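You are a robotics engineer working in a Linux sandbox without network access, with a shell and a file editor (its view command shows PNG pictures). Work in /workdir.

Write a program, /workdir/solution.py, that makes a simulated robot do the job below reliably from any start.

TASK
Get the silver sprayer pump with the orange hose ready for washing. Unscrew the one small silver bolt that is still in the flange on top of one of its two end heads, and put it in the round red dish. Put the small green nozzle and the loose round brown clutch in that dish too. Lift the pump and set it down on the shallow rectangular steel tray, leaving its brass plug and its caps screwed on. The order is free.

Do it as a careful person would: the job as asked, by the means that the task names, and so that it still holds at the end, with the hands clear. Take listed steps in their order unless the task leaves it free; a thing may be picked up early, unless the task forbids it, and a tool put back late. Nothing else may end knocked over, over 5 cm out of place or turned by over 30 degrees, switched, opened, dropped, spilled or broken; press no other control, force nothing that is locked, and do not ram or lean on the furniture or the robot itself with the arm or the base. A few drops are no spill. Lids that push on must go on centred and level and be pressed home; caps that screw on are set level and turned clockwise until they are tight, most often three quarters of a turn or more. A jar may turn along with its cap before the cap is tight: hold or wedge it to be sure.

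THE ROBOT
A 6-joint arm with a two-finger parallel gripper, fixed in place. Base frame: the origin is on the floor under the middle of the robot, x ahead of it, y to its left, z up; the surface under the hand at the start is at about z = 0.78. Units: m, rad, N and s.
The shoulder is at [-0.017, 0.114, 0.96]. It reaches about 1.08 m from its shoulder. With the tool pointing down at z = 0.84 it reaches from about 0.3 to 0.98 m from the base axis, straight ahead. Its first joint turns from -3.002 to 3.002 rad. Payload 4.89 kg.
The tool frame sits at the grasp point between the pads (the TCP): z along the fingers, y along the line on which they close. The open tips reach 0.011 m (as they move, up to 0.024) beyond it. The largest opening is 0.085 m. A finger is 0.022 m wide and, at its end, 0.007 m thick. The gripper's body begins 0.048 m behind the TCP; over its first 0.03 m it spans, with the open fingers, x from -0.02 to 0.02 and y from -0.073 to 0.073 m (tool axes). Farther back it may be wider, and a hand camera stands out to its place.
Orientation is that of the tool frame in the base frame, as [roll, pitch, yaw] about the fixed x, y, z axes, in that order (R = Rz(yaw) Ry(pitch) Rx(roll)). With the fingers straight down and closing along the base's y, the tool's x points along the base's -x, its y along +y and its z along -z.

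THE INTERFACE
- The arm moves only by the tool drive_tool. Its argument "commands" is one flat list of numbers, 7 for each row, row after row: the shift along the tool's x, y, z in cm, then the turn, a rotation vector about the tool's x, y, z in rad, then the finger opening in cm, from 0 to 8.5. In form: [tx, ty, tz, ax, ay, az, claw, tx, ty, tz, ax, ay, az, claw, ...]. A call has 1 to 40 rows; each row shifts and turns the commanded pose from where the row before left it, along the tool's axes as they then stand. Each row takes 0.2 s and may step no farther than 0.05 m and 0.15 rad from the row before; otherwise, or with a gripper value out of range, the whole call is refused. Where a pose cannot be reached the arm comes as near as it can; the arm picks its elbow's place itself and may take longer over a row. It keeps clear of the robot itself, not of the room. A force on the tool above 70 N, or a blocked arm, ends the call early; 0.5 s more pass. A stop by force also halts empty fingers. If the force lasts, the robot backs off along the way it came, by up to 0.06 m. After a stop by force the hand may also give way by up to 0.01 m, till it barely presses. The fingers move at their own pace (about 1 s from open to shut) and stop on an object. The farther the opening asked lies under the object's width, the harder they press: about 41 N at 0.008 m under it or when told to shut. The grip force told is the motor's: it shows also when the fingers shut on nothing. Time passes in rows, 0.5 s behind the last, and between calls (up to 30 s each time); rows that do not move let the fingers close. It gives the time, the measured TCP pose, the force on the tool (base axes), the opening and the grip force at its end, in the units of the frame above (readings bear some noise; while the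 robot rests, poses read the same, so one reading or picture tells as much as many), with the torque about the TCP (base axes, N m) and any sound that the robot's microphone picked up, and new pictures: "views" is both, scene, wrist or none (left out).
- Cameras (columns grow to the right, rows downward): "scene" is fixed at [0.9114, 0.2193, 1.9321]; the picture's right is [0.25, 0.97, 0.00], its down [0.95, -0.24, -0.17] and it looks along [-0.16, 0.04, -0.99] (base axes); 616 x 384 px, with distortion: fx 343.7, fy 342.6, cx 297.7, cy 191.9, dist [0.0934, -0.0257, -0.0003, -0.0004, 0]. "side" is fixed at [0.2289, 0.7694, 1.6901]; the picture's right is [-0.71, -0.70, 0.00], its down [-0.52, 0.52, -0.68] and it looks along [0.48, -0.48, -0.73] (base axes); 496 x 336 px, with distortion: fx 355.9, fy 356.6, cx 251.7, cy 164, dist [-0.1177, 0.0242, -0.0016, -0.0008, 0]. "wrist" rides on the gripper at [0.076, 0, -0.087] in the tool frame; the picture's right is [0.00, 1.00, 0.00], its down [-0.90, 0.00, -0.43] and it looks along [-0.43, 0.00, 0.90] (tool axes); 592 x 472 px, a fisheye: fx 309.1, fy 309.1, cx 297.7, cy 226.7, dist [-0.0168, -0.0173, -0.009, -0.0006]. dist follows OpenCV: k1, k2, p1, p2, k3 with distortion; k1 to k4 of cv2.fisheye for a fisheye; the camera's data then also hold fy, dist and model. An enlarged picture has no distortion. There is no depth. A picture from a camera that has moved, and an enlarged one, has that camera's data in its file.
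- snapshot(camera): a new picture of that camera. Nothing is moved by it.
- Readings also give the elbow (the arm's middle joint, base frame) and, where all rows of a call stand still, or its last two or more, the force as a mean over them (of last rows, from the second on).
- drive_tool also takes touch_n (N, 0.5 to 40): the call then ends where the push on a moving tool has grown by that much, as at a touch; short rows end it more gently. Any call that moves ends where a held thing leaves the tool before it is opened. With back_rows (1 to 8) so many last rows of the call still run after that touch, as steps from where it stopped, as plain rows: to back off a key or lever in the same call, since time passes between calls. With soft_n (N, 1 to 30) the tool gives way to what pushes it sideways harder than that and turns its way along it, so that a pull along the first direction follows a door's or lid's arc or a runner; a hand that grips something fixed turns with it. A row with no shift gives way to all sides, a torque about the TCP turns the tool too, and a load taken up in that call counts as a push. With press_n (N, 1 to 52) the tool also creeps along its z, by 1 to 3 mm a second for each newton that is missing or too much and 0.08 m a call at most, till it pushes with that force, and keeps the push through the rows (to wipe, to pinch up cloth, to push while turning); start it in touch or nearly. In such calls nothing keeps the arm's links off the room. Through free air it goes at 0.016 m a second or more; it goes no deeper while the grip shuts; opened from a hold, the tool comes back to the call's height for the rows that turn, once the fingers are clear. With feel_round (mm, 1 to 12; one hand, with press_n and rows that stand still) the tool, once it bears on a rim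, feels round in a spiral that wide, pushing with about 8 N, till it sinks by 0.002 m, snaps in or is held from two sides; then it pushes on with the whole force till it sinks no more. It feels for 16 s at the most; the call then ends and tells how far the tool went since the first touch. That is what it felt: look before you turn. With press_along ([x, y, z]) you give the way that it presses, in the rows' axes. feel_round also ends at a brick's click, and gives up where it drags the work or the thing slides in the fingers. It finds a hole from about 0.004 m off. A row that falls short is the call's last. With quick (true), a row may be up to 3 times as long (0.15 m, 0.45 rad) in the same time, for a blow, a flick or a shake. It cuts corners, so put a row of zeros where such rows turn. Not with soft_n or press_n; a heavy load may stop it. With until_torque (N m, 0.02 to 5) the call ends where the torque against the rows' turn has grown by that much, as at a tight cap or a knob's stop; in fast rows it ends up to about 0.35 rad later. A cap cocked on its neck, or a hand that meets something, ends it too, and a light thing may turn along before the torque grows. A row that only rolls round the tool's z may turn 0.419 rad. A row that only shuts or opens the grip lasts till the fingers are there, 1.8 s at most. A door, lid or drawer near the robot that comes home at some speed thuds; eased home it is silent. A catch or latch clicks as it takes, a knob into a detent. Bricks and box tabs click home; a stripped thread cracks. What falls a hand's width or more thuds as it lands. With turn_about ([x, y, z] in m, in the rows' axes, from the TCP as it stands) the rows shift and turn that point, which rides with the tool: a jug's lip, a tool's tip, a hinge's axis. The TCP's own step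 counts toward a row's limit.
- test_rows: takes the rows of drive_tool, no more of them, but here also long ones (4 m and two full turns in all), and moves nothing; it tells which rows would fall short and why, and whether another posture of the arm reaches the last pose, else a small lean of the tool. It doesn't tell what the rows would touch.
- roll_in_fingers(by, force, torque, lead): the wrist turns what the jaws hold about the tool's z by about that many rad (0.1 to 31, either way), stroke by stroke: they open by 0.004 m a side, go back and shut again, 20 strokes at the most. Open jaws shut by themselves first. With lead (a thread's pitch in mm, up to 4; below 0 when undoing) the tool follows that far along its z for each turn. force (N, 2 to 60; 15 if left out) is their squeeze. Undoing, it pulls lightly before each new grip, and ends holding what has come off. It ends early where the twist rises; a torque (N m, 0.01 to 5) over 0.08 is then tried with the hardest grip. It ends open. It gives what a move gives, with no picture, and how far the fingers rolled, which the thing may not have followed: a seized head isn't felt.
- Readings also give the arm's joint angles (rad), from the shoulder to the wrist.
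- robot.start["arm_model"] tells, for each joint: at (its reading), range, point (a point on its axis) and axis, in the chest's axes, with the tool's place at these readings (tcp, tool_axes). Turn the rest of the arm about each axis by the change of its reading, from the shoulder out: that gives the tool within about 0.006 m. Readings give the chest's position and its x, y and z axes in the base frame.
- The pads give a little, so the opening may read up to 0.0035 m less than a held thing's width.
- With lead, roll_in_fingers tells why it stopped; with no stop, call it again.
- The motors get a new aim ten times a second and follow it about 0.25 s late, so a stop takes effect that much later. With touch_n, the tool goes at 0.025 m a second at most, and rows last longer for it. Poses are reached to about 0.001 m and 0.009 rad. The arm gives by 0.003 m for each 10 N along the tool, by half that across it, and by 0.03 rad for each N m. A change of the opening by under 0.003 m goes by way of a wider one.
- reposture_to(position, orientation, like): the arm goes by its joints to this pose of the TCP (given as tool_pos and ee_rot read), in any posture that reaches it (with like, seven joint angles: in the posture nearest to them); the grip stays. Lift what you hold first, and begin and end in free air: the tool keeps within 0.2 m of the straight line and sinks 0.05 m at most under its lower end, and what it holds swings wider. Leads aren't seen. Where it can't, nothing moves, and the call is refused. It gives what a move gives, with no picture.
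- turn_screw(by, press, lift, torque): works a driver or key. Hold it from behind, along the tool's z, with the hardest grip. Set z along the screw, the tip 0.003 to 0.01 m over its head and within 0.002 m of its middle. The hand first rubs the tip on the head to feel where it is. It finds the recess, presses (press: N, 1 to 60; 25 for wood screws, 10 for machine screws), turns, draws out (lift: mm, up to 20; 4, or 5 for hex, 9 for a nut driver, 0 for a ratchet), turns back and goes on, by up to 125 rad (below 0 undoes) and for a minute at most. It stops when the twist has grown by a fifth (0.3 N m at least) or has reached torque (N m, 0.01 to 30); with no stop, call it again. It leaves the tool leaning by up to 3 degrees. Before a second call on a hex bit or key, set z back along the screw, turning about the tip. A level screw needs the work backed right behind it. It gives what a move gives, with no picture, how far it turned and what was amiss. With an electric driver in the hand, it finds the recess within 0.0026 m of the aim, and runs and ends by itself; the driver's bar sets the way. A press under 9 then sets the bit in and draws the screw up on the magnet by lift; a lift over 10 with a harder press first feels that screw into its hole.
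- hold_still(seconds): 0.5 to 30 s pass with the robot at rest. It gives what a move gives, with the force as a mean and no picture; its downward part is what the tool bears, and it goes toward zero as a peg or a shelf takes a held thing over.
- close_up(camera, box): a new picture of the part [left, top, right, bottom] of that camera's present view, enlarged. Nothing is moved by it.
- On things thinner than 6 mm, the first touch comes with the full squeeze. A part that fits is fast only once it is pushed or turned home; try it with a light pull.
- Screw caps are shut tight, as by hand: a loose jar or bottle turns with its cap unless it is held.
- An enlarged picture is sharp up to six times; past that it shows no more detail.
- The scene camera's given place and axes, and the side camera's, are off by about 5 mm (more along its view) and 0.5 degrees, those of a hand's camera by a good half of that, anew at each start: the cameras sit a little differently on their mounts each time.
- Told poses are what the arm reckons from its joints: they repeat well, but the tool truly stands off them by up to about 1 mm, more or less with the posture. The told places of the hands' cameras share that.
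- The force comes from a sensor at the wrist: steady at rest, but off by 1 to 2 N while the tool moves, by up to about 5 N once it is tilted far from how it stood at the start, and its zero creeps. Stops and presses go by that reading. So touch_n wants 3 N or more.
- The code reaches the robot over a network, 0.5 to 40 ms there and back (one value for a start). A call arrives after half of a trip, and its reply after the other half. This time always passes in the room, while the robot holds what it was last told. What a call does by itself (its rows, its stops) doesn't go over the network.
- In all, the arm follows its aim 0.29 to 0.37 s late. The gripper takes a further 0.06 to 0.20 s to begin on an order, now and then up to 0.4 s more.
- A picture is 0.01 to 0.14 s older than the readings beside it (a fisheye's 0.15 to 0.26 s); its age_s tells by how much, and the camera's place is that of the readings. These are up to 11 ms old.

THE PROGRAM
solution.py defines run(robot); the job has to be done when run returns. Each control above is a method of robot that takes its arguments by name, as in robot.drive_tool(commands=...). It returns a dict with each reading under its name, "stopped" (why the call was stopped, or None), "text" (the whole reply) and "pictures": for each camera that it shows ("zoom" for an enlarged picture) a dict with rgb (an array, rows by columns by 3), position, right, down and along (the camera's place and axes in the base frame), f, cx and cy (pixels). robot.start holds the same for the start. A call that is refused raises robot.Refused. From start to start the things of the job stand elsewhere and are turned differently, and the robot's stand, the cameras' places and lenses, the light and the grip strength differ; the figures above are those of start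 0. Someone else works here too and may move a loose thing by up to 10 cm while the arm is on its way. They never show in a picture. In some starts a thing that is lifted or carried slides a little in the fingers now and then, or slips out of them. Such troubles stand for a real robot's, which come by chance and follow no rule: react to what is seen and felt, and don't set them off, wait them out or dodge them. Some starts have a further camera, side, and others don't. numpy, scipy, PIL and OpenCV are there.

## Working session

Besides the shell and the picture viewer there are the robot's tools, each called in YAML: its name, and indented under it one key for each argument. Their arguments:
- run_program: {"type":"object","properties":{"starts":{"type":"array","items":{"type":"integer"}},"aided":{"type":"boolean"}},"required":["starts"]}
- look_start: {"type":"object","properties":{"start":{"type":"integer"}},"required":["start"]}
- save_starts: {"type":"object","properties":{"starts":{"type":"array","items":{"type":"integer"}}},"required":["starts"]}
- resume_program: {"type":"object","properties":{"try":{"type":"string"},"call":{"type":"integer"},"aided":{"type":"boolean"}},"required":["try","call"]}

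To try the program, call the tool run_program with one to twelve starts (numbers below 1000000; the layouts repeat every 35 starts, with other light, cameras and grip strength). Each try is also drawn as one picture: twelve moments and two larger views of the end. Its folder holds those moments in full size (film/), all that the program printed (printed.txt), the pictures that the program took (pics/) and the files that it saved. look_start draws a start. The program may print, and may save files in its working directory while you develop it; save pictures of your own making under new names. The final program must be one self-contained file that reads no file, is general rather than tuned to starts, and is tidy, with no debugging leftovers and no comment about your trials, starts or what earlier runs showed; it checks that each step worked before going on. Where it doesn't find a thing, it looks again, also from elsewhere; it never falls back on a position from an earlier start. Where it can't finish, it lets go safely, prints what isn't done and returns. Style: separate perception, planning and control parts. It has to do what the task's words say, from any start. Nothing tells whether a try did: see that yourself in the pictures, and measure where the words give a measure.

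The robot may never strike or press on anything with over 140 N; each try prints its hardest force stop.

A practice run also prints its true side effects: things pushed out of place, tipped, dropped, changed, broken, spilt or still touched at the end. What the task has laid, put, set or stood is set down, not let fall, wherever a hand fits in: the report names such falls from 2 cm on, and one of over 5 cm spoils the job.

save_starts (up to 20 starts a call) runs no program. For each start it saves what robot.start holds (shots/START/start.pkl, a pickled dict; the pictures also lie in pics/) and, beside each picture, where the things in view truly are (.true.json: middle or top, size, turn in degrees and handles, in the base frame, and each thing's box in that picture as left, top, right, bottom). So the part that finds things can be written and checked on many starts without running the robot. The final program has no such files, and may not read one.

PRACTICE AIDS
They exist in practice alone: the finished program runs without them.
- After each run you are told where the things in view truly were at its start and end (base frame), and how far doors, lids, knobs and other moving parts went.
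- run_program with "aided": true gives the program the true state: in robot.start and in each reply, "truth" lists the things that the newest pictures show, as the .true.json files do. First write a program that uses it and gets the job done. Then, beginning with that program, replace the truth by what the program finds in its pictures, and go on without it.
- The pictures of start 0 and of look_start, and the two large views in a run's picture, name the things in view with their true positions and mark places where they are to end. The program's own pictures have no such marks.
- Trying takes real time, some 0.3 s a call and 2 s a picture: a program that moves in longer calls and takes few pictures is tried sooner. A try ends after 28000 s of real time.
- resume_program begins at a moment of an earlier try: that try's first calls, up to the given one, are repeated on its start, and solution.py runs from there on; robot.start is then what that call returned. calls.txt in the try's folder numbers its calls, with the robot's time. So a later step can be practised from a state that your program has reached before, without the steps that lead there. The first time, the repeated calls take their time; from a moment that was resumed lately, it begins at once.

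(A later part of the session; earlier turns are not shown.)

View /workdir/v/m0.png

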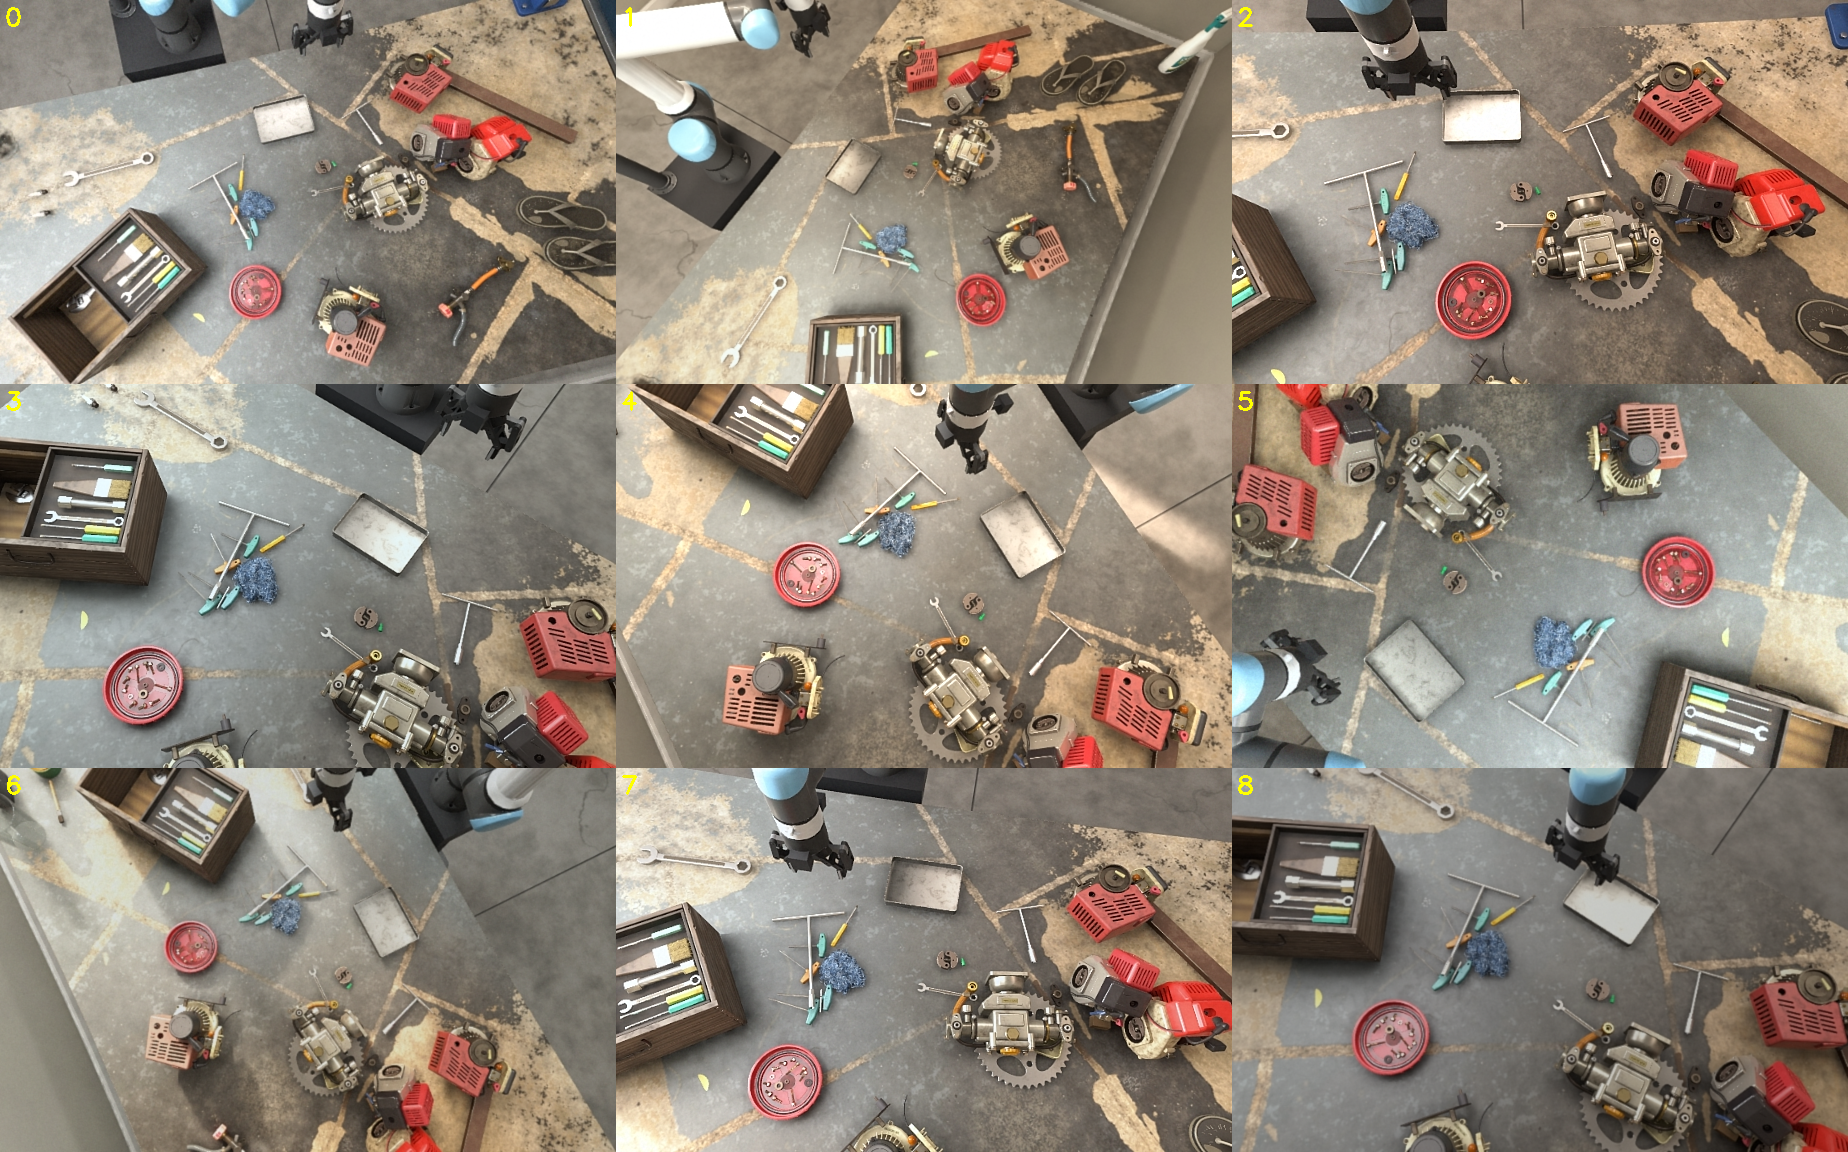

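```bash
cd /workdir; cat > dev/list.py <<'E'
import json,pickle,glob
import numpy as np
for s in range(35):
    d=pickle.load(open(f'shots/{s}/start.pkl','rb'))
    T={}
    for f in glob.glob(f'shots/{s}/pics/*.true.json'):
        for t in json.load(open(f))['things']: T[t['name']]=t
    o=[]
    for n in ['red tank lid','sprayer pump','steel parts tray','loose clutch','green nozzle']:
        t=T.get(n)
        o.append('-' if t is None else '%.3f,%.3f,%d'%(*t['centre'][:2],t['yaw']))
    print(s,' | '.join(o), '| r=%.2f'%np.hypot(*T['red tank lid']['centre'][:2]), len(d['pictures']))
E
python3 dev/list.py
```

```text
0 0.989,0.058,54 | 0.770,0.525,-82 | 0.450,0.280,-90 | 0.646,0.370,-90 | - | r=0.99 3
1 1.081,0.044,96 | 0.769,0.475,-82 | 0.450,0.230,-90 | 0.646,0.321,-90 | - | r=1.08 3
2 0.890,0.212,-177 | 0.770,0.475,-82 | 0.450,0.230,-90 | 0.646,0.320,-90 | 0.644,0.360,-158 | r=0.91 3
3 1.048,-0.020,89 | 0.770,0.425,-82 | 0.450,0.180,-90 | 0.646,0.270,-90 | 0.644,0.310,-158 | r=1.05 3
4 0.966,0.105,-95 | 0.770,0.525,-82 | 0.450,0.280,-90 | 0.646,0.370,-90 | 0.644,0.410,-158 | r=0.97 3
5 1.038,0.051,-71 | 0.770,0.525,-82 | 0.450,0.280,-90 | 0.646,0.370,-90 | 0.644,0.410,-158 | r=1.04 3
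6 1.029,0.078,-133 | 0.770,0.525,-82 | 0.450,0.280,-90 | 0.646,0.370,-90 | 0.644,0.410,-158 | r=1.03 3
7 0.995,-0.047,3 | 0.770,0.425,-82 | 0.450,0.180,-90 | 0.646,0.270,-90 | 0.644,0.310,-158 | r=1.00 3
8 0.996,0.015,-64 | 0.770,0.475,-82 | 0.450,0.230,-90 | 0.646,0.320,-90 | 0.644,0.360,-158 | r=1.00 3
9 1.044,0.045,83 | 0.770,0.475,-82 | 0.450,0.230,-90 | 0.646,0.320,-90 | 0.644,0.360,-158 | r=1.04 3
10 0.993,0.024,-35 | 0.769,0.475,-82 | 0.450,0.230,-90 | 0.646,0.321,-90 | 0.644,0.360,-158 | r=0.99 3
11 1.012,0.019,22 | 0.770,0.475,-82 | 0.450,0.230,-90 | 0.646,0.320,-90 | 0.644,0.360,-158 | r=1.01 3
12 0.957,0.030,0 | 0.770,0.475,-82 | 0.450,0.230,-90 | 0.646,0.320,-90 | 0.644,0.360,-158 | r=0.96 3
13 0.993,-0.018,167 | 0.770,0.425,-82 | 0.450,0.180,-90 | 0.646,0.270,-90 | 0.644,0.310,-158 | r=0.99 3
14 1.032,0.045,102 | 0.770,0.475,-82 | 0.450,0.230,-90 | 0.646,0.320,-90 | 0.644,0.360,-158 | r=1.03 3
15 0.999,0.072,130 | 0.770,0.525,-82 | 0.450,0.280,-90 | 0.646,0.370,-90 | 0.644,0.410,-158 | r=1.00 3
16 1.047,0.022,-177 | 0.769,0.475,-82 | 0.450,0.230,-90 | 0.646,0.321,-90 | 0.644,0.360,-158 | r=1.05 3
17 1.062,0.002,117 | 0.770,0.475,-82 | 0.450,0.230,-90 | 0.646,0.320,-90 | 0.644,0.360,-158 | r=1.06 3
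18 0.996,-0.015,22 | 0.770,0.425,-82 | 0.450,0.180,-90 | 0.646,0.270,-90 | 0.644,0.310,-158 | r=1.00 3
19 1.018,0.012,-2 | 0.770,0.475,-82 | 0.450,0.230,-90 | 0.646,0.320,-90 | 0.644,0.360,-158 | r=1.02 3
20 1.049,-0.021,0 | 0.769,0.475,-82 | 0.450,0.230,-90 | 0.646,0.321,-90 | 0.644,0.360,-158 | r=1.05 3
21 1.001,-0.016,4 | 0.769,0.475,-82 | 0.450,0.230,-90 | 0.646,0.321,-90 | 0.644,0.360,-158 | r=1.00 3
22 1.047,0.022,-121 | 0.770,0.475,-82 | 0.450,0.230,-90 | 0.646,0.320,-90 | 0.644,0.360,-158 | r=1.05 3
23 0.965,0.075,-92 | 0.769,0.525,-82 | 0.450,0.280,-90 | 0.646,0.371,-90 | 0.644,0.410,-158 | r=0.97 3
24 1.038,0.021,-33 | 0.769,0.475,-82 | 0.450,0.230,-90 | 0.646,0.321,-90 | 0.644,0.360,-158 | r=1.04 3
25 0.996,-0.032,123 | 0.770,0.425,-82 | 0.450,0.180,-90 | 0.646,0.270,-90 | 0.644,0.310,-158 | r=1.00 3
26 0.981,0.020,-65 | 0.770,0.475,-82 | 0.450,0.230,-90 | 0.646,0.320,-90 | 0.644,0.360,-158 | r=0.98 3
27 0.999,0.022,47 | 0.770,0.475,-82 | 0.450,0.230,-90 | 0.646,0.320,-90 | 0.644,0.360,-158 | r=1.00 3
28 0.856,0.164,1 | 0.770,0.425,-82 | 0.450,0.180,-90 | 0.646,0.270,-90 | 0.644,0.310,-158 | r=0.87 3
29 0.992,0.002,-105 | 0.770,0.475,-82 | 0.450,0.230,-90 | 0.646,0.320,-90 | 0.644,0.360,-158 | r=0.99 3
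30 1.028,0.061,-154 | 0.770,0.525,-82 | 0.450,0.280,-90 | 0.646,0.370,-90 | - | r=1.03 3
31 1.004,0.019,143 | 0.770,0.475,-82 | 0.450,0.230,-90 | 0.646,0.320,-90 | 0.644,0.360,-158 | r=1.00 3
32 0.886,0.172,-178 | 0.770,0.425,-82 | 0.450,0.180,-90 | 0.646,0.270,-90 | 0.644,0.310,-158 | r=0.90 3
33 1.041,0.023,133 | 0.769,0.475,-82 | 0.450,0.230,-90 | 0.646,0.321,-90 | 0.644,0.360,-158 | r=1.04 3
34 1.022,0.027,-63 | 0.770,0.475,-82 | 0.450,0.230,-90 | 0.646,0.320,-90 | 0.644,0.360,-158 | r=1.02 3
```

```bash
cd /workdir; cat > dev/base.py <<'E'
import numpy as np, cv2, pickle, os, sys, time
from scipy.spatial.transform import Rotation as Rot

def Rof(r): return Rot.from_euler('xyz', r['ee_rot']).as_matrix()
def down(yaw=0.0, lean=0.0):
    """tool down; yaw about base z; lean>0 tips the fingers outward (+x at yaw 0)"""
    R0=np.array([[-1,0,0],[0,1,0],[0,0,-1.]])
    return Rot.from_euler('z',yaw).as_matrix()@Rot.from_euler('y',-lean).as_matrix()@R0
class A:
    def __init__(s,robot):
        s.r=robot; s.last=robot.start; s.claw=min(8.5,robot.start['grip_width']*100); s.n=0
    @property
    def p(s): return np.array(s.last['tool_pos'])
    @property
    def R(s): return Rof(s.last)
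    def rows(s,p,R,step=0.04,turn=0.12,claw=None,p0=None,R0=None):
        p0=s.p if p0 is None else p0; R0=s.R if R0 is None else R0
        if claw is not None: s.claw=claw
        rv=Rot.from_matrix(R0.T@R).as_rotvec(); d=np.array(p)-p0
        n=int(max(1,np.ceil(np.linalg.norm(d)/step),np.ceil(np.linalg.norm(rv)/turn)))
        out=[];Rc=R0
        for i in range(n):
            out.append([*(Rc.T@d/n*100),*(rv/n),s.claw]); Rc=Rc@Rot.from_rotvec(rv/n).as_matrix()
        return out
    def drive(s,rows,**k):
        for i in range(0,len(rows),40):
            s.last=s.r.drive_tool(commands=[float(x) for r in rows[i:i+40] for x in r],**k)
            if s.last['stopped']: print('STOP',s.last['stopped']); break
        return s.last
    def go(s,p,R=None,step=0.04,turn=0.12,claw=None,**k):
        R=s.R if R is None else R
        s.drive(s.rows(p,R,step,turn,claw),**k)
        print('go',np.round(p,4),'err mm',np.round((s.p-p)*1000,1),'rot err',np.round(Rot.from_matrix(s.R.T@R).magnitude(),4),'F',s.last['wrist_force'],'w',s.last['grip_width'],'t',s.last['t'])
        return s.last
    def grip(s,claw):
        s.claw=claw
        s.drive([[0,0,0,0,0,0,claw]]); print('grip',claw,s.last['grip_width'],s.last['finger_force'],s.last['wrist_force'])
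    def save(s,name,r):
        pickle.dump({k:v for k,v in r.items()},open(name+'.pkl','wb'))
    def snap(s,cam,name):
        r=s.r.snapshot(camera=cam); s.save(name,r); return r
    def zoom(s,cam,box,name):
        r=s.r.close_up(camera=cam,box=[int(b) for b in box]); s.save(name,r); return r
def project(cam,P):
    P=np.atleast_2d(P)-cam['position']
    x=P@cam['right'];y=P@cam['down'];z=P@cam['along']
    a=x/z;b=y/z; m=cam.get('model'); d=cam.get('dist')
    if m=='fisheye':
        r=np.hypot(x,y);th=np.arctan2(r,z);t2=th*th
        td=th*(1+d[0]*t2+d[1]*t2**2+d[2]*t2**3+d[3]*t2**4)
        a=x/np.maximum(r,1e-9)*td;b=y/np.maximum(r,1e-9)*td
    elif m=='radial':
        r2=a*a+b*b;k=1+d[0]*r2+d[1]*r2*r2+d[4]*r2**3
        a,b=a*k+2*d[2]*a*b+d[3]*(r2+2*a*a),b*k+d[2]*(r2+2*b*b)+2*d[3]*a*b
    return np.stack([cam['f']*a+cam['cx'],cam.get('fy',cam['f'])*b+cam['cy']],-1)
E
cat > dev/e1.py <<'E'
def run(robot):
    print(os.getcwd(), os.listdir('.'), os.path.exists('/workdir/dev'), sys.version)
    a=A(robot)
    def zz(cam,c,P,half,name):
        u=project(c,P)[0]
        r=a.zoom(cam,[u[0]-half*1.3,u[1]-half,u[0]+half*1.3,u[1]+half],name)
        print(name,{k:(v if k!='rgb' else v.shape) for k,v in r['pictures']['zoom'].items()}, r['text'])
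    sc=robot.start['pictures']['scene']
    zz('scene',sc,[0.77,0.525,0.825],50,'z_pump')
    zz('scene',sc,[0.646,0.39,0.785],25,'z_cl')
    zz('scene',sc,[0.989,0.058,0.79],35,'z_dish')
    a.go([0.72,0.50,1.05],down(0.14))
    c=a.snap('wrist','w1')['pictures']['wrist']
    zz('wrist',c,[0.78,0.51,0.84],120,'w1z')
    a.go([0.80,0.50,1.05],down(0.14,-0.3))
    c=a.snap('wrist','w2')['pictures']['wrist']
    zz('wrist',c,[0.78,0.51,0.84],140,'w2z')
    a.go([0.80,0.41,0.95],down(0.14))
    c=a.snap('wrist','w3')['pictures']['wrist']
    zz('wrist',c,[0.843,0.413,0.853],50,'w3z')
    a.go([0.62,0.39,0.95],down(0))
    a.go([0.62,0.39,0.88],down(0))
    c=a.snap('wrist','w4')['pictures']['wrist']
    zz('wrist',c,[0.645,0.385,0.785],70,'w4z')
    a.go([0.62,0.39,0.98],down(0))
    a.go([0.92,0.06,0.92],down(0))
    c=a.snap('wrist','w5')['pictures']['wrist']
    zz('wrist',c,[0.989,0.058,0.79],110,'w5z')
    for x in [0.96,0.98,1.0,1.03,1.06,1.1]:
        for lean in [0,0.2,0.4,0.6]:
            rows=a.rows([x,0.04,0.80],down(0,lean),step=1,turn=3)
            print(x,lean,robot.test_rows(commands=[float(v) for r in rows for v in r])['text'])
E
cat dev/base.py dev/e1.py > solution.py
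```

```text
(no output)
```

run_program:
  starts: [0]

```text
start 0: the program ran to its end; ended at 14 s after 44 calls; force stops 0; side effects: none; picture: runs/003_start0/film.png
truly, at the start (base frame, m): red tank lid middle [0.989, 0.058, 0.794], turned 54.0 degrees; sprayer pump middle [0.77, 0.525, 0.825], turned -82.0 degrees; steel parts tray middle [0.45, 0.28, 0.791], turned -90.0 degrees; loose clutch middle [0.646, 0.37, 0.785], turned -90.0 degrees; short T-spanner middle [0.544, 0.56, 0.786], turned 18.0 degrees; clutch drum middle [0.693, 0.514, 0.825], turned to 0.0 degrees (shut 0.0, open 360.0); clutch rotor middle [0.425, 0.725, 0.84], turned to -0.0 degrees (shut 0.0, open 360.0); stripped engine middle [0.451, 0.747, 0.844], turned -90.0 degrees
truly, at the end (base frame, m): red tank lid middle [0.989, 0.058, 0.794], turned 54.0 degrees; sprayer pump middle [0.77, 0.525, 0.825], turned -82.0 degrees; steel parts tray middle [0.45, 0.28, 0.791], turned -90.0 degrees; loose clutch middle [0.646, 0.37, 0.785], turned -90.0 degrees; 14 mm hexagon screw middle [0.949, 0.054, 0.788], turned 97.0 degrees; 20 mm hexagon screw middle [0.954, 0.065, 0.788], turned -56.0 degrees; plunger seal middle [0.95, 0.084, 0.787], turned 54.0 degrees; long socket screw middle [0.967, 0.038, 0.788], turned -67.0 degrees; stubby screw middle [0.959, 0.021, 0.789], turned -96.0 degrees; head bolt middle [0.98, 0.016, 0.789], turned 37.0 degrees; thick rusty nut middle [0.989, 0.058, 0.787], turned 54.0 degrees; long socket screw middle [0.992, 0.094, 0.788], turned -23.0 degrees; valve seat middle [1.008, 0.057, 0.789], turned 54.0 degrees; 3 mm T-handle hex key middle [0.822, 0.02, 0.787], turned -98.0 degrees; head bolt middle [0.998, 0.019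, 0.789], turned 96.0 degrees; M6 nut middle [1.013, 0.031, 0.787], turned 64.0 degrees
truly, parts that move: clutch drum turns from 0 (shut) to 360 (open) degrees: 0 at the start, 0 to 0 on the way, 0 at the end; clutch rotor turns from 0 (shut) to 360 (open) degrees: -0 at the start, -0 to -0 on the way, 0 at the end; primer bulb slides from 0 (shut) to 6 (open) mm: -0 at the start, -0 to -0 on the way, -0 at the end
42.5, 'cx': 326.1, 'cy': 227.4, 'age_s': 0.222, 'rgb': (592, 592, 3)} 3.05 times; it has an f, cx and cy of its own
go [0.62 0.39 0.98] err mm [ 0.7 -0.1  0.2] rot err 0.003 F [-0.3, 0.1, -0.6] w 0.0853 t 9.9
go [0.92 0.06 0.92] err mm [-2.8 -0.9  0.6] rot err 0.0093 F [-0.8, 0.0, -0.2] w 0.0853 t 13.0
w5z {'position': array([0.8416, 0.0601, 1.0065]), 'right': array([ 0.0052,  1.    , -0.007 ]), 'down': array([ 0.9048, -0.0017,  0.426 ]), 'along': array([ 0.426 , -0.0085, -0.9047]), 'f': 524.8, 'cx': 297.6, 'cy': 189.6, 'age_s': 0.227, 'rgb': (592, 592, 3)} 1.70 times; it has an f, cx and cy of its own
0.96 0 every row is in reach
0.96 0.2 every row is in reach
0.96 0.4 every row is in reach
0.96 0.6 every row is in reach
0.98 0 every row is in reach
0.98 0.2 every row is in reach
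0.98 0.4 every row is in reach
0.98 0.6 every row is in reach
1.0 0 would fall short: row 1 (row 1: joint 3 at its end (1 is at the shoulder); short by 0.037 m and 0.0 rad; no clear posture reaches the last pose from here; it does with the tool turned by [0.367, -0.367, 0.0] rad about the base axes)
1.0 0.2 every row is in reach
1.0 0.4 every row is in reach
1.0 0.6 every row is in reach
1.03 0 would fall short: row 1 (row 1: joint 3 at its end (1 is at the shoulder); short by 0.083 m and 0.0 rad; no clear posture reaches the last pose from here; it does with the tool turned by [0.0, -0.524, 0.0] rad about the base axes)
1.03 0.2 every row is in reach
1.03 0.4 every row is in reach
1.03 0.6 every row is in reach
1.06 0 would fall short: row 1 (row 1: joint 3 at its end (1 is at the shoulder); short by 0.118 m and 0.0 rad; no clear posture reaches the last pose from here)
1.06 0.2 would fall short: row 1 (row 1: joint 3 at its end (1 is at the shoulder); short by 0.066 m and 0.07 rad; no clear posture reaches the last pose from here; it does with the tool turned by [0.0, -0.524, 0.0] rad about the base axes)
1.06 0.4 every row is in reach
1.06 0.6 every row is in reach
1.1 0 would fall short: row 1 (row 1: joint 3 at its end (1 is at the shoulder); short by 0.159 m and 0.0 rad; no clear posture reaches the last pose from here)
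1.1 0.2 would fall short: row 1 (row 1: joint 3 at its end (1 is at the shoulder); short by 0.129 m and 0.122 rad; no clear posture reaches the last pose from here)
1.1 0.4 would fall short: row 1 (row 1: joint 3 at its end (1 is at the shoulder); short by 0.064 m and 0.122 rad; no clear posture reaches the last pose from here)
1.1 0.6 every row is in reach
```

```bash
cd /workdir; ls runs/003_start0 runs/003_start0/*/; cat runs/003_start0/printed.txt | head -40 | cut -c1-400; cat runs/003_start0/calls.txt | head -20 | cut -c1-250
```

```text
runs/003_start0:
calls.txt
film
film.png
pics
printed.txt
solution.py
w1.pkl
w1z.pkl
w2.pkl
w2z.pkl
w3.pkl
w3z.pkl
w4.pkl
w4z.pkl
w5.pkl
w5z.pkl
z_cl.pkl
z_dish.pkl
z_pump.pkl

runs/003_start0/film/:
00_0s.png
01_0s.png
02_6s.png
03_6s.png
04_6s.png
05_6s.png
06_13s.png
07_13s.png
08_13s.png
09_13s.png
10_14s.png
11_14s.png

runs/003_start0/pics/:
000_scene.json
000_scene.png
000_side.json
000_side.png
000_wrist.json
000_wrist.png
001_zoom.json
001_zoom.png
002_zoom.json
002_zoom.png
003_zoom.json
003_zoom.png
005_wrist.json
005_wrist.png
006_zoom.json
006_zoom.png
008_wrist.json
008_wrist.png
009_zoom.json
009_zoom.png
012_wrist.json
012_wrist.png
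013_zoom.json
013_zoom.png
016_wrist.json
016_wrist.png
017_zoom.json
017_zoom.png
021_wrist.json
021_wrist.png
022_zoom.json
022_zoom.png
/workdir/runs/003_start0 ['.link', 'solution.py', 'printed.txt', 'pics'] True 3.13.15 (main, Aug  5 2026, 12:25:43) [GCC 15.3.0]
z_pump {'position': array([0.9114, 0.2193, 1.9321]), 'right': array([0.2484, 0.9687, 0.    ]), 'down': array([ 0.9545, -0.2448, -0.1702]), 'along': array([-0.1649,  0.0423, -0.9854]), 'f': 1322.2, 'cx': 7.0, 'cy': 218.9, 'age_s': 0.096, 'rgb': (385, 616, 3)} 3.85 times; it has an f, cx and cy of its own
z_cl {'position': array([0.9114, 0.2193, 1.9321]), 'right': array([0.2484, 0.9687, 0.    ]), 'down': array([ 0.9545, -0.2448, -0.1702]), 'along': array([-0.1649,  0.0423, -0.9854]), 'f': 2642.2, 'cx': 87.2, 'cy': 422.4, 'age_s': 0.08, 'rgb': (385, 616, 3)} 7.69 times; it has an f, cx and cy of its own
z_dish {'position': array([0.9114, 0.2193, 1.9321]), 'right': array([0.2484, 0.9687, 0.    ]), 'down': array([ 0.9545, -0.2448, -0.1702]), 'along': array([-0.1649,  0.0423, -0.9854]), 'f': 1913.9, 'cx': 546.2, 'cy': -338.7, 'age_s': 0.063, 'rgb': (385, 616, 3)} 5.57 times; it has an f, cx and cy of its own
go [0.72 0.5  1.05] err mm [ 0.1 -0.4  0.1] rot err 0.0061 F [0.2, 0.4, -0.2] w 0.0853 t 2.7
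w1z {'position': array([0.6455, 0.4896, 1.1358]), 'right': array([-0.1358,  0.9907, -0.0012]), 'down': array([0.8966, 0.1234, 0.4253]), 'along': array([ 0.4215,  0.0567, -0.9051]), 'f': 496.3, 'cx': 292.7, 'cy': 301.7, 'age_s': 0.237, 'rgb': (592, 592, 3)} 1.61 times; it has an f, cx and cy of its own
go [0.8  0.5  1.05] err mm [-62.5  -0.6  -0.1] rot err 0.2391 F [0.1, 0.3, -1.1] w 0.0853 t 3.9
w2z {'position': array([0.6677, 0.4895, 1.1403]), 'right': array([-0.1361,  0.9907,  0.0029]), 'down': array([0.9193, 0.1253, 0.3731]), 'along': array([ 0.3692,  0.0535, -0.9278]), 'f': 391.9, 'cx': 288.3, 'cy': 309.1, 'age_s': 0.243, 'rgb': (592, 592, 3)} 1.27 times; it has an f, cx and cy of its own
go [0.8  0.41 0.95] err mm [-0.7  0.1 -0.2] rot err 0.0071 F [-0.1, 0.4, -0.2] w 0.0853 t 5.5
w3z {'position': array([0.7245, 0.3997, 1.0357]), 'right': array([-0.1433,  0.9897, -0.0058]), 'down': array([0.8952, 0.1322, 0.4258]), 'along': array([ 0.4221,  0.0559, -0.9049]), 'f': 1341.1, 'cx': 318.0, 'cy': 102.3, 'age_s': 0.224, 'rgb': (592, 592, 3)} 4.34 times; it has an f, cx and cy of its own
go [0.62 0.39 0.95] err mm [ 0.1 -0.4 -0.5] rot err 0.0038 F [-0.4, 0.5, -0.1] w 0.0853 t 7.4
go [0.62 0.39 0.88] err mm [-0.2  0.1 -0.2] rot err 0.0023 F [-0.1, 0.6, 0.2] w 0.0853 t 8.5
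w4z {'position': array([0.5437, 0.3899, 0.9653]), 'right': array([-2.6e-03,  1.0e+00,  1.0e-04]), 'down': array([0.9025, 0.0023, 0.4308]), 'along': array([ 0.4308,  0.0012, -0.9025]), 'f': 942.5, 'cx': 326.1, 'cy': 227.4, 'age_s': 0.222, 'rgb': (592, 592, 3)} 3.05 times; it has an f, cx and cy of its own
go [0.62 0.39 0.98] err mm [ 0.7 -0.1  0.2] rot err 0.003 F [-0.3, 0.1, -0.6] w 0.0853 t 9.9
go [0.92 0.06 0.92] err mm [-2.8 -0.9  0.6] rot err 0.0093 F [-0.8, 0.0, -0.2] w 0.0853 t 13.0
w5z {'position': array([0.8416, 0.0601, 1.0065]), 'right': array([ 0.0052,  1.    , -0.007 ]), 'down': array([ 0.9048, -0.0017,  0.426 ]), 'along': array([ 0.426 , -0.0085, -0.9047]), 'f': 524.8, 'cx': 297.6, 'cy': 189.6, 'age_s': 0.227, 'rgb': (592, 592, 3)} 1.70 times; it has an f, cx and cy of its own
0.96 0 every row is in reach
0.96 0.2 every row is in reach
0.96 0.4 every row is in reach
0.96 0.6 every row is in reach
0.98 0 every row is in reach
0.98 0.2 every row is in reach
0.98 0.4 every row is in reach
0.98 0.6 every row is in reach
1.0 0 would fall short: row 1 (row 1: joint 3 at its end (1 is at the shoulder); short by 0.037 m and 0.0 rad; no clear posture reaches the last pose from here; it does with the tool turned by [0.367, -0.367, 0.0] rad about the base axes)
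1.0 0.2 every row is in reach
1.0 0.4 every row is in reach
1.0 0.6 every row is in reach
1.03 0 would fall short: row 1 (row 1: joint 3 at its end (1 is at the shoulder); short by 0.083 m and 0.0 rad; no clear posture reaches the last pose from here; it does with the tool turned by [0.0, -0.524, 0.0] rad about the base axes)
1.03 0.2 every row is in reach
1.03 0.4 every row is in reach
1.03 0.6 every row is in reach
1.06 0 would fall short: row 1 (row 1: joint 3 at its end (1 is at the shoulder); short by 0.118 m and 0.0 rad; no clear posture reaches the last pose from here)
1.06 0.2 would fall short: row 1 (row 1: joint 3 at its end (1 is at the shoulder); short by 0.066 m and 0.07 rad; no clear posture reaches the last pose from here; it does with the tool turned by [0.0, -0.524, 0.0] rad about the base axes)
1.06 0.4 every row is in reach
1.06 0.6 every row is in reach
1.1 0 would fall short: row 1 (row 1: joint 3 at its end (1 is at the shoulder); short by 0.159 m and 0.0 rad; no clear posture reaches the last pose from here)
1.1 0.2 would fall short: row 1 (row 1: joint 3 at its end (1 is at the shoulder); short by 0.129 m and 0.122 rad; no clear posture reaches the last pose from here)
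1.1 0.4 would fall short: row 1 (row 1: joint 3 at its end (1 is at the shoulder); short by 0.064 m and 0.122 rad; no clear posture reaches the last pose from here)
1.1 0.6 every row is in reach
1 0.1 s close_up
2 0.1 s close_up
3 0.2 s close_up
4 2.7 s drive_tool
5 2.7 s snapshot
6 2.8 s close_up
7 3.9 s drive_tool
8 3.9 s snapshot
9 4.0 s close_up
10 5.5 s drive_tool
11 5.6 s snapshot
12 5.6 s close_up
13 7.4 s drive_tool
14 8.5 s drive_tool
15 8.5 s snapshot
16 8.6 s close_up
17 9.9 s drive_tool
18 13.0 s drive_tool
19 13.1 s snapshot
20 13.1 s close_up
```

View /workdir/runs/003_start0/film.png

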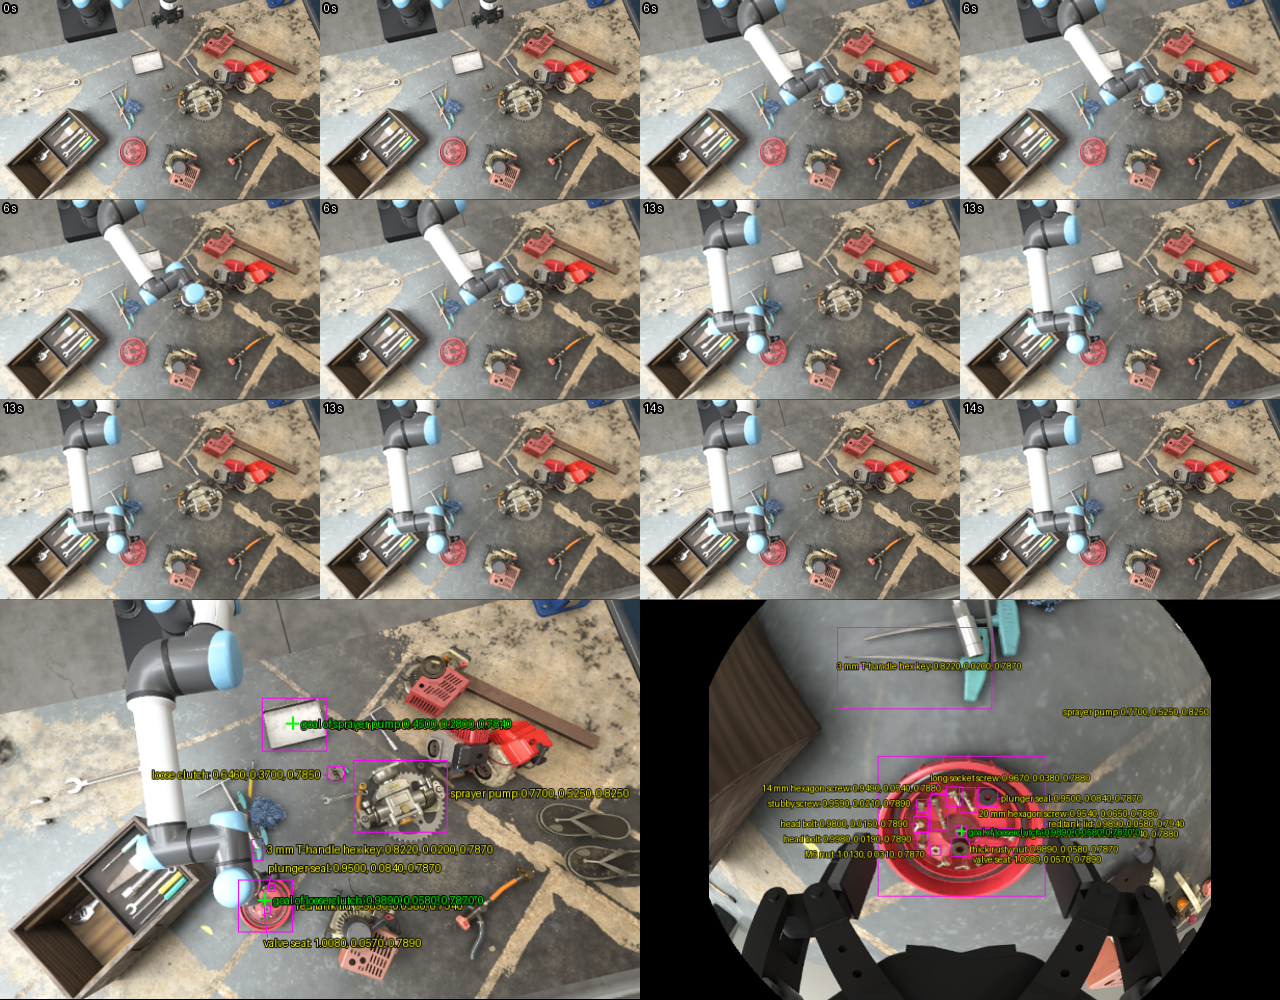

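```bash
cd /workdir; cat > dev/m.py <<'E'
import sys,cv2,numpy as np
# usage: m.py out cols size files...
out,cols,size=sys.argv[1],int(sys.argv[2]),int(sys.argv[3])
ims=[]
for f in sys.argv[4:]:
    im=cv2.imread(f); s=size/im.shape[1]
    im=cv2.resize(im,None,fx=s,fy=s,interpolation=cv2.INTER_CUBIC if s>1 else cv2.INTER_AREA)
    cv2.putText(im,'/'.join(f.split('/')[-3:]).replace('pics/','').replace('.png',''),(3,14),0,0.45,(0,255,255),1)
    ims.append(im)
H=max(i.shape[0] for i in ims)
ims=[cv2.copyMakeBorder(i,0,H-i.shape[0],0,size-i.shape[1],0) for i in ims]
while len(ims)%cols: ims.append(np.zeros_like(ims[0]))
cv2.imwrite(out,np.vstack([np.hstack(ims[i:i+cols]) for i in range(0,len(ims),cols)]))
E
P=runs/003_start0/pics; python3 dev/m.py v/a.png 3 616 $P/001_zoom.png $P/002_zoom.png $P/003_zoom.png $P/006_zoom.png $P/009_zoom.png $P/013_zoom.png $P/012_wrist.png $P/017_zoom.png $P/022_zoom.png
```

```text
(no output)
```

View /workdir/v/a.png

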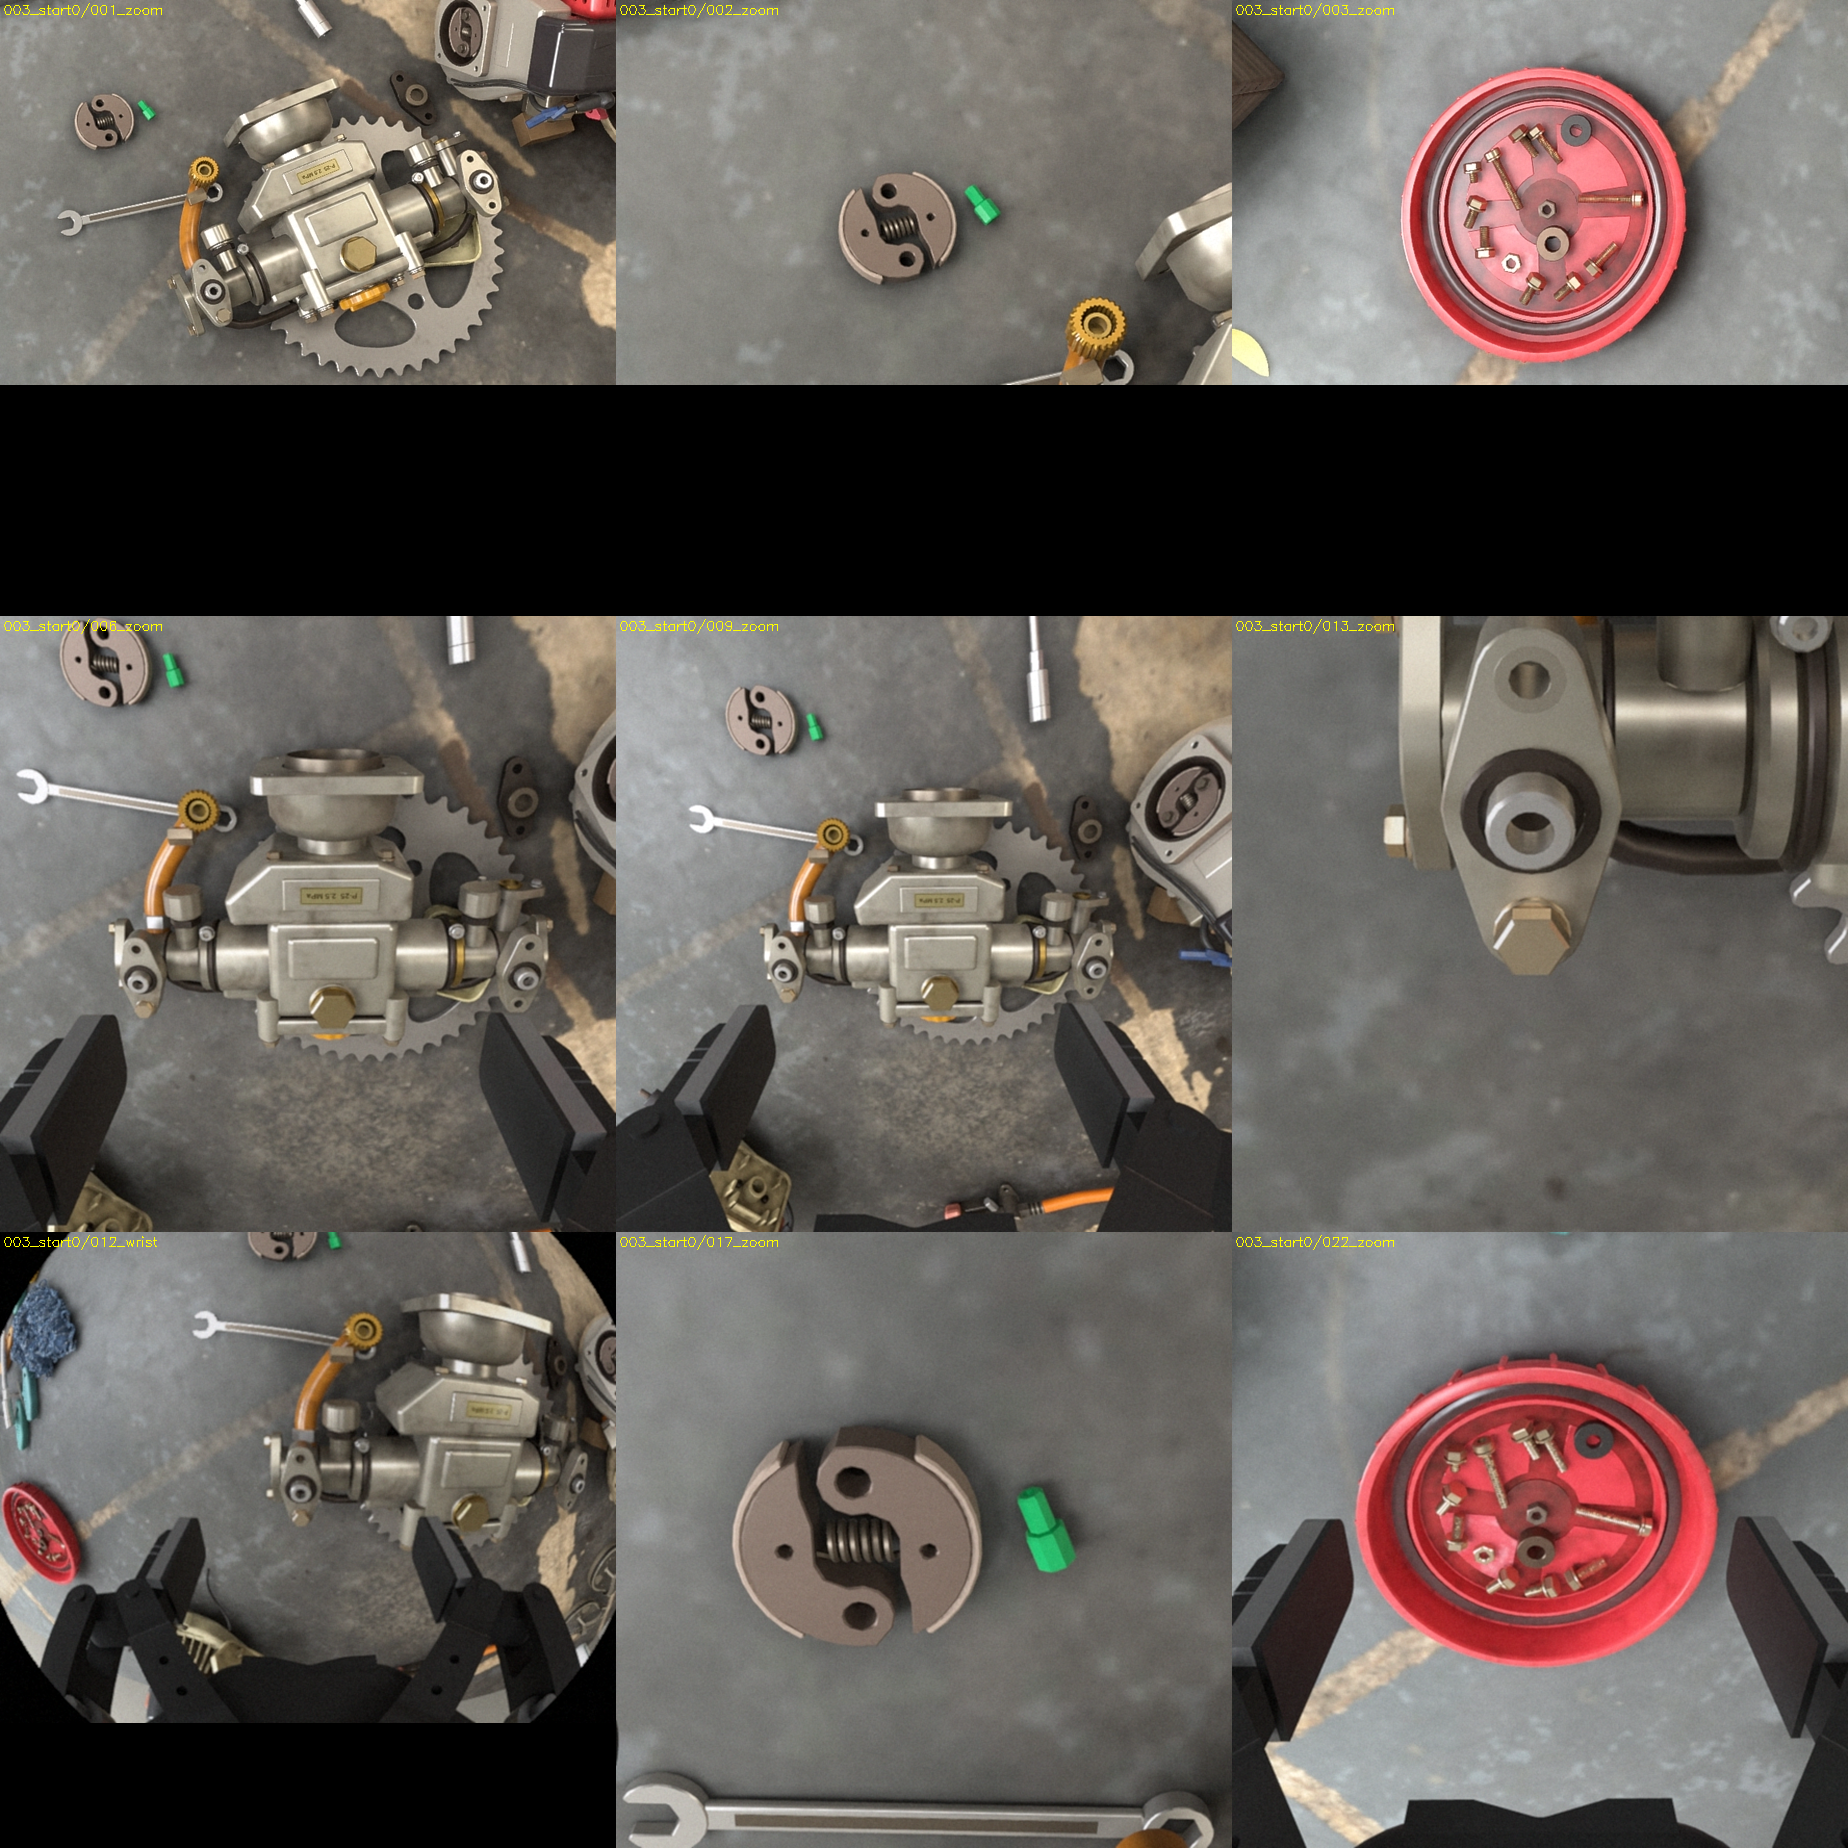

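```bash
cd /workdir; cat >> dev/base.py <<'E'
CAMP=np.array([0.076,0,-0.087]); CAMA=np.array([-0.43,0,0.903])
def lookpose(T,yaw,lean,dist,up=0.0):
    R=down(yaw,lean)
    ax=Rot.from_rotvec([0,up,0]).apply(CAMA)
    return np.array(T)-R@(ax*dist+CAMP),R
def zz(a,cam,c,P,half,name,asp=1.0):
    u=project(c,P)[0]; H,W=c['rgb'].shape[:2]
    return a.zoom(cam,[max(0,u[0]-half*asp),max(0,u[1]-half),min(W,u[0]+half*asp),min(H,u[1]+half)],name)
E
cat > dev/e2.py <<'E'
def run(robot):
    a=A(robot)
    T=np.array([0.79,0.525,0.825]); B=np.array([0.825,0.41,0.853])
    def view(T,yaw,lean,dist,name,half,up=0.2,more=()):
        p,R=lookpose(T,yaw,lean,dist,up)
        print(name,p)
        a.go([a.p[0],a.p[1],max(a.p[2],1.0)])
        a.go([p[0],p[1],max(p[2],1.0)],R)
        a.go(p,R)
        a.drive([[0,0,0,0,0,0,a.claw]]*2); print('   settle',np.round((a.p-p)*1000,1))
        c=a.snap('wrist',name)['pictures']['wrist']
        zz(a,'wrist',c,T,half,name+'z')
        for i,(P,h) in enumerate(more): zz(a,'wrist',c,P,h,name+'z%d'%i)
    view(T,0.14,0.85,0.36,'front',140,more=[(B,50),([0.72,0.51,0.82],70)])
    view(T,0.14+np.pi/2,0.85,0.40,'right',110,more=[(B,45)])
    view(T,0.14+np.pi/4,0.85,0.36,'diag',130,more=[(B,45)])
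    view(T,0.14+np.pi/2+0.6,0.6,0.36,'back',130,more=[(B,45)])
    view(T,0.14-0.8,0.6,0.36,'left',130)
    view(T,0.14,0.0,0.30,'top',150,up=0.42,more=[(T,70)])
    view([0.45,0.28,0.79],0.0,0.0,0.30,'tray',130,up=0.2)
    view([0.989,0.058,0.79],0.0,0.8,0.22,'dish',130,up=0.2)
E
cat dev/base.py dev/e2.py > solution.py
```

```text
(no output)
```

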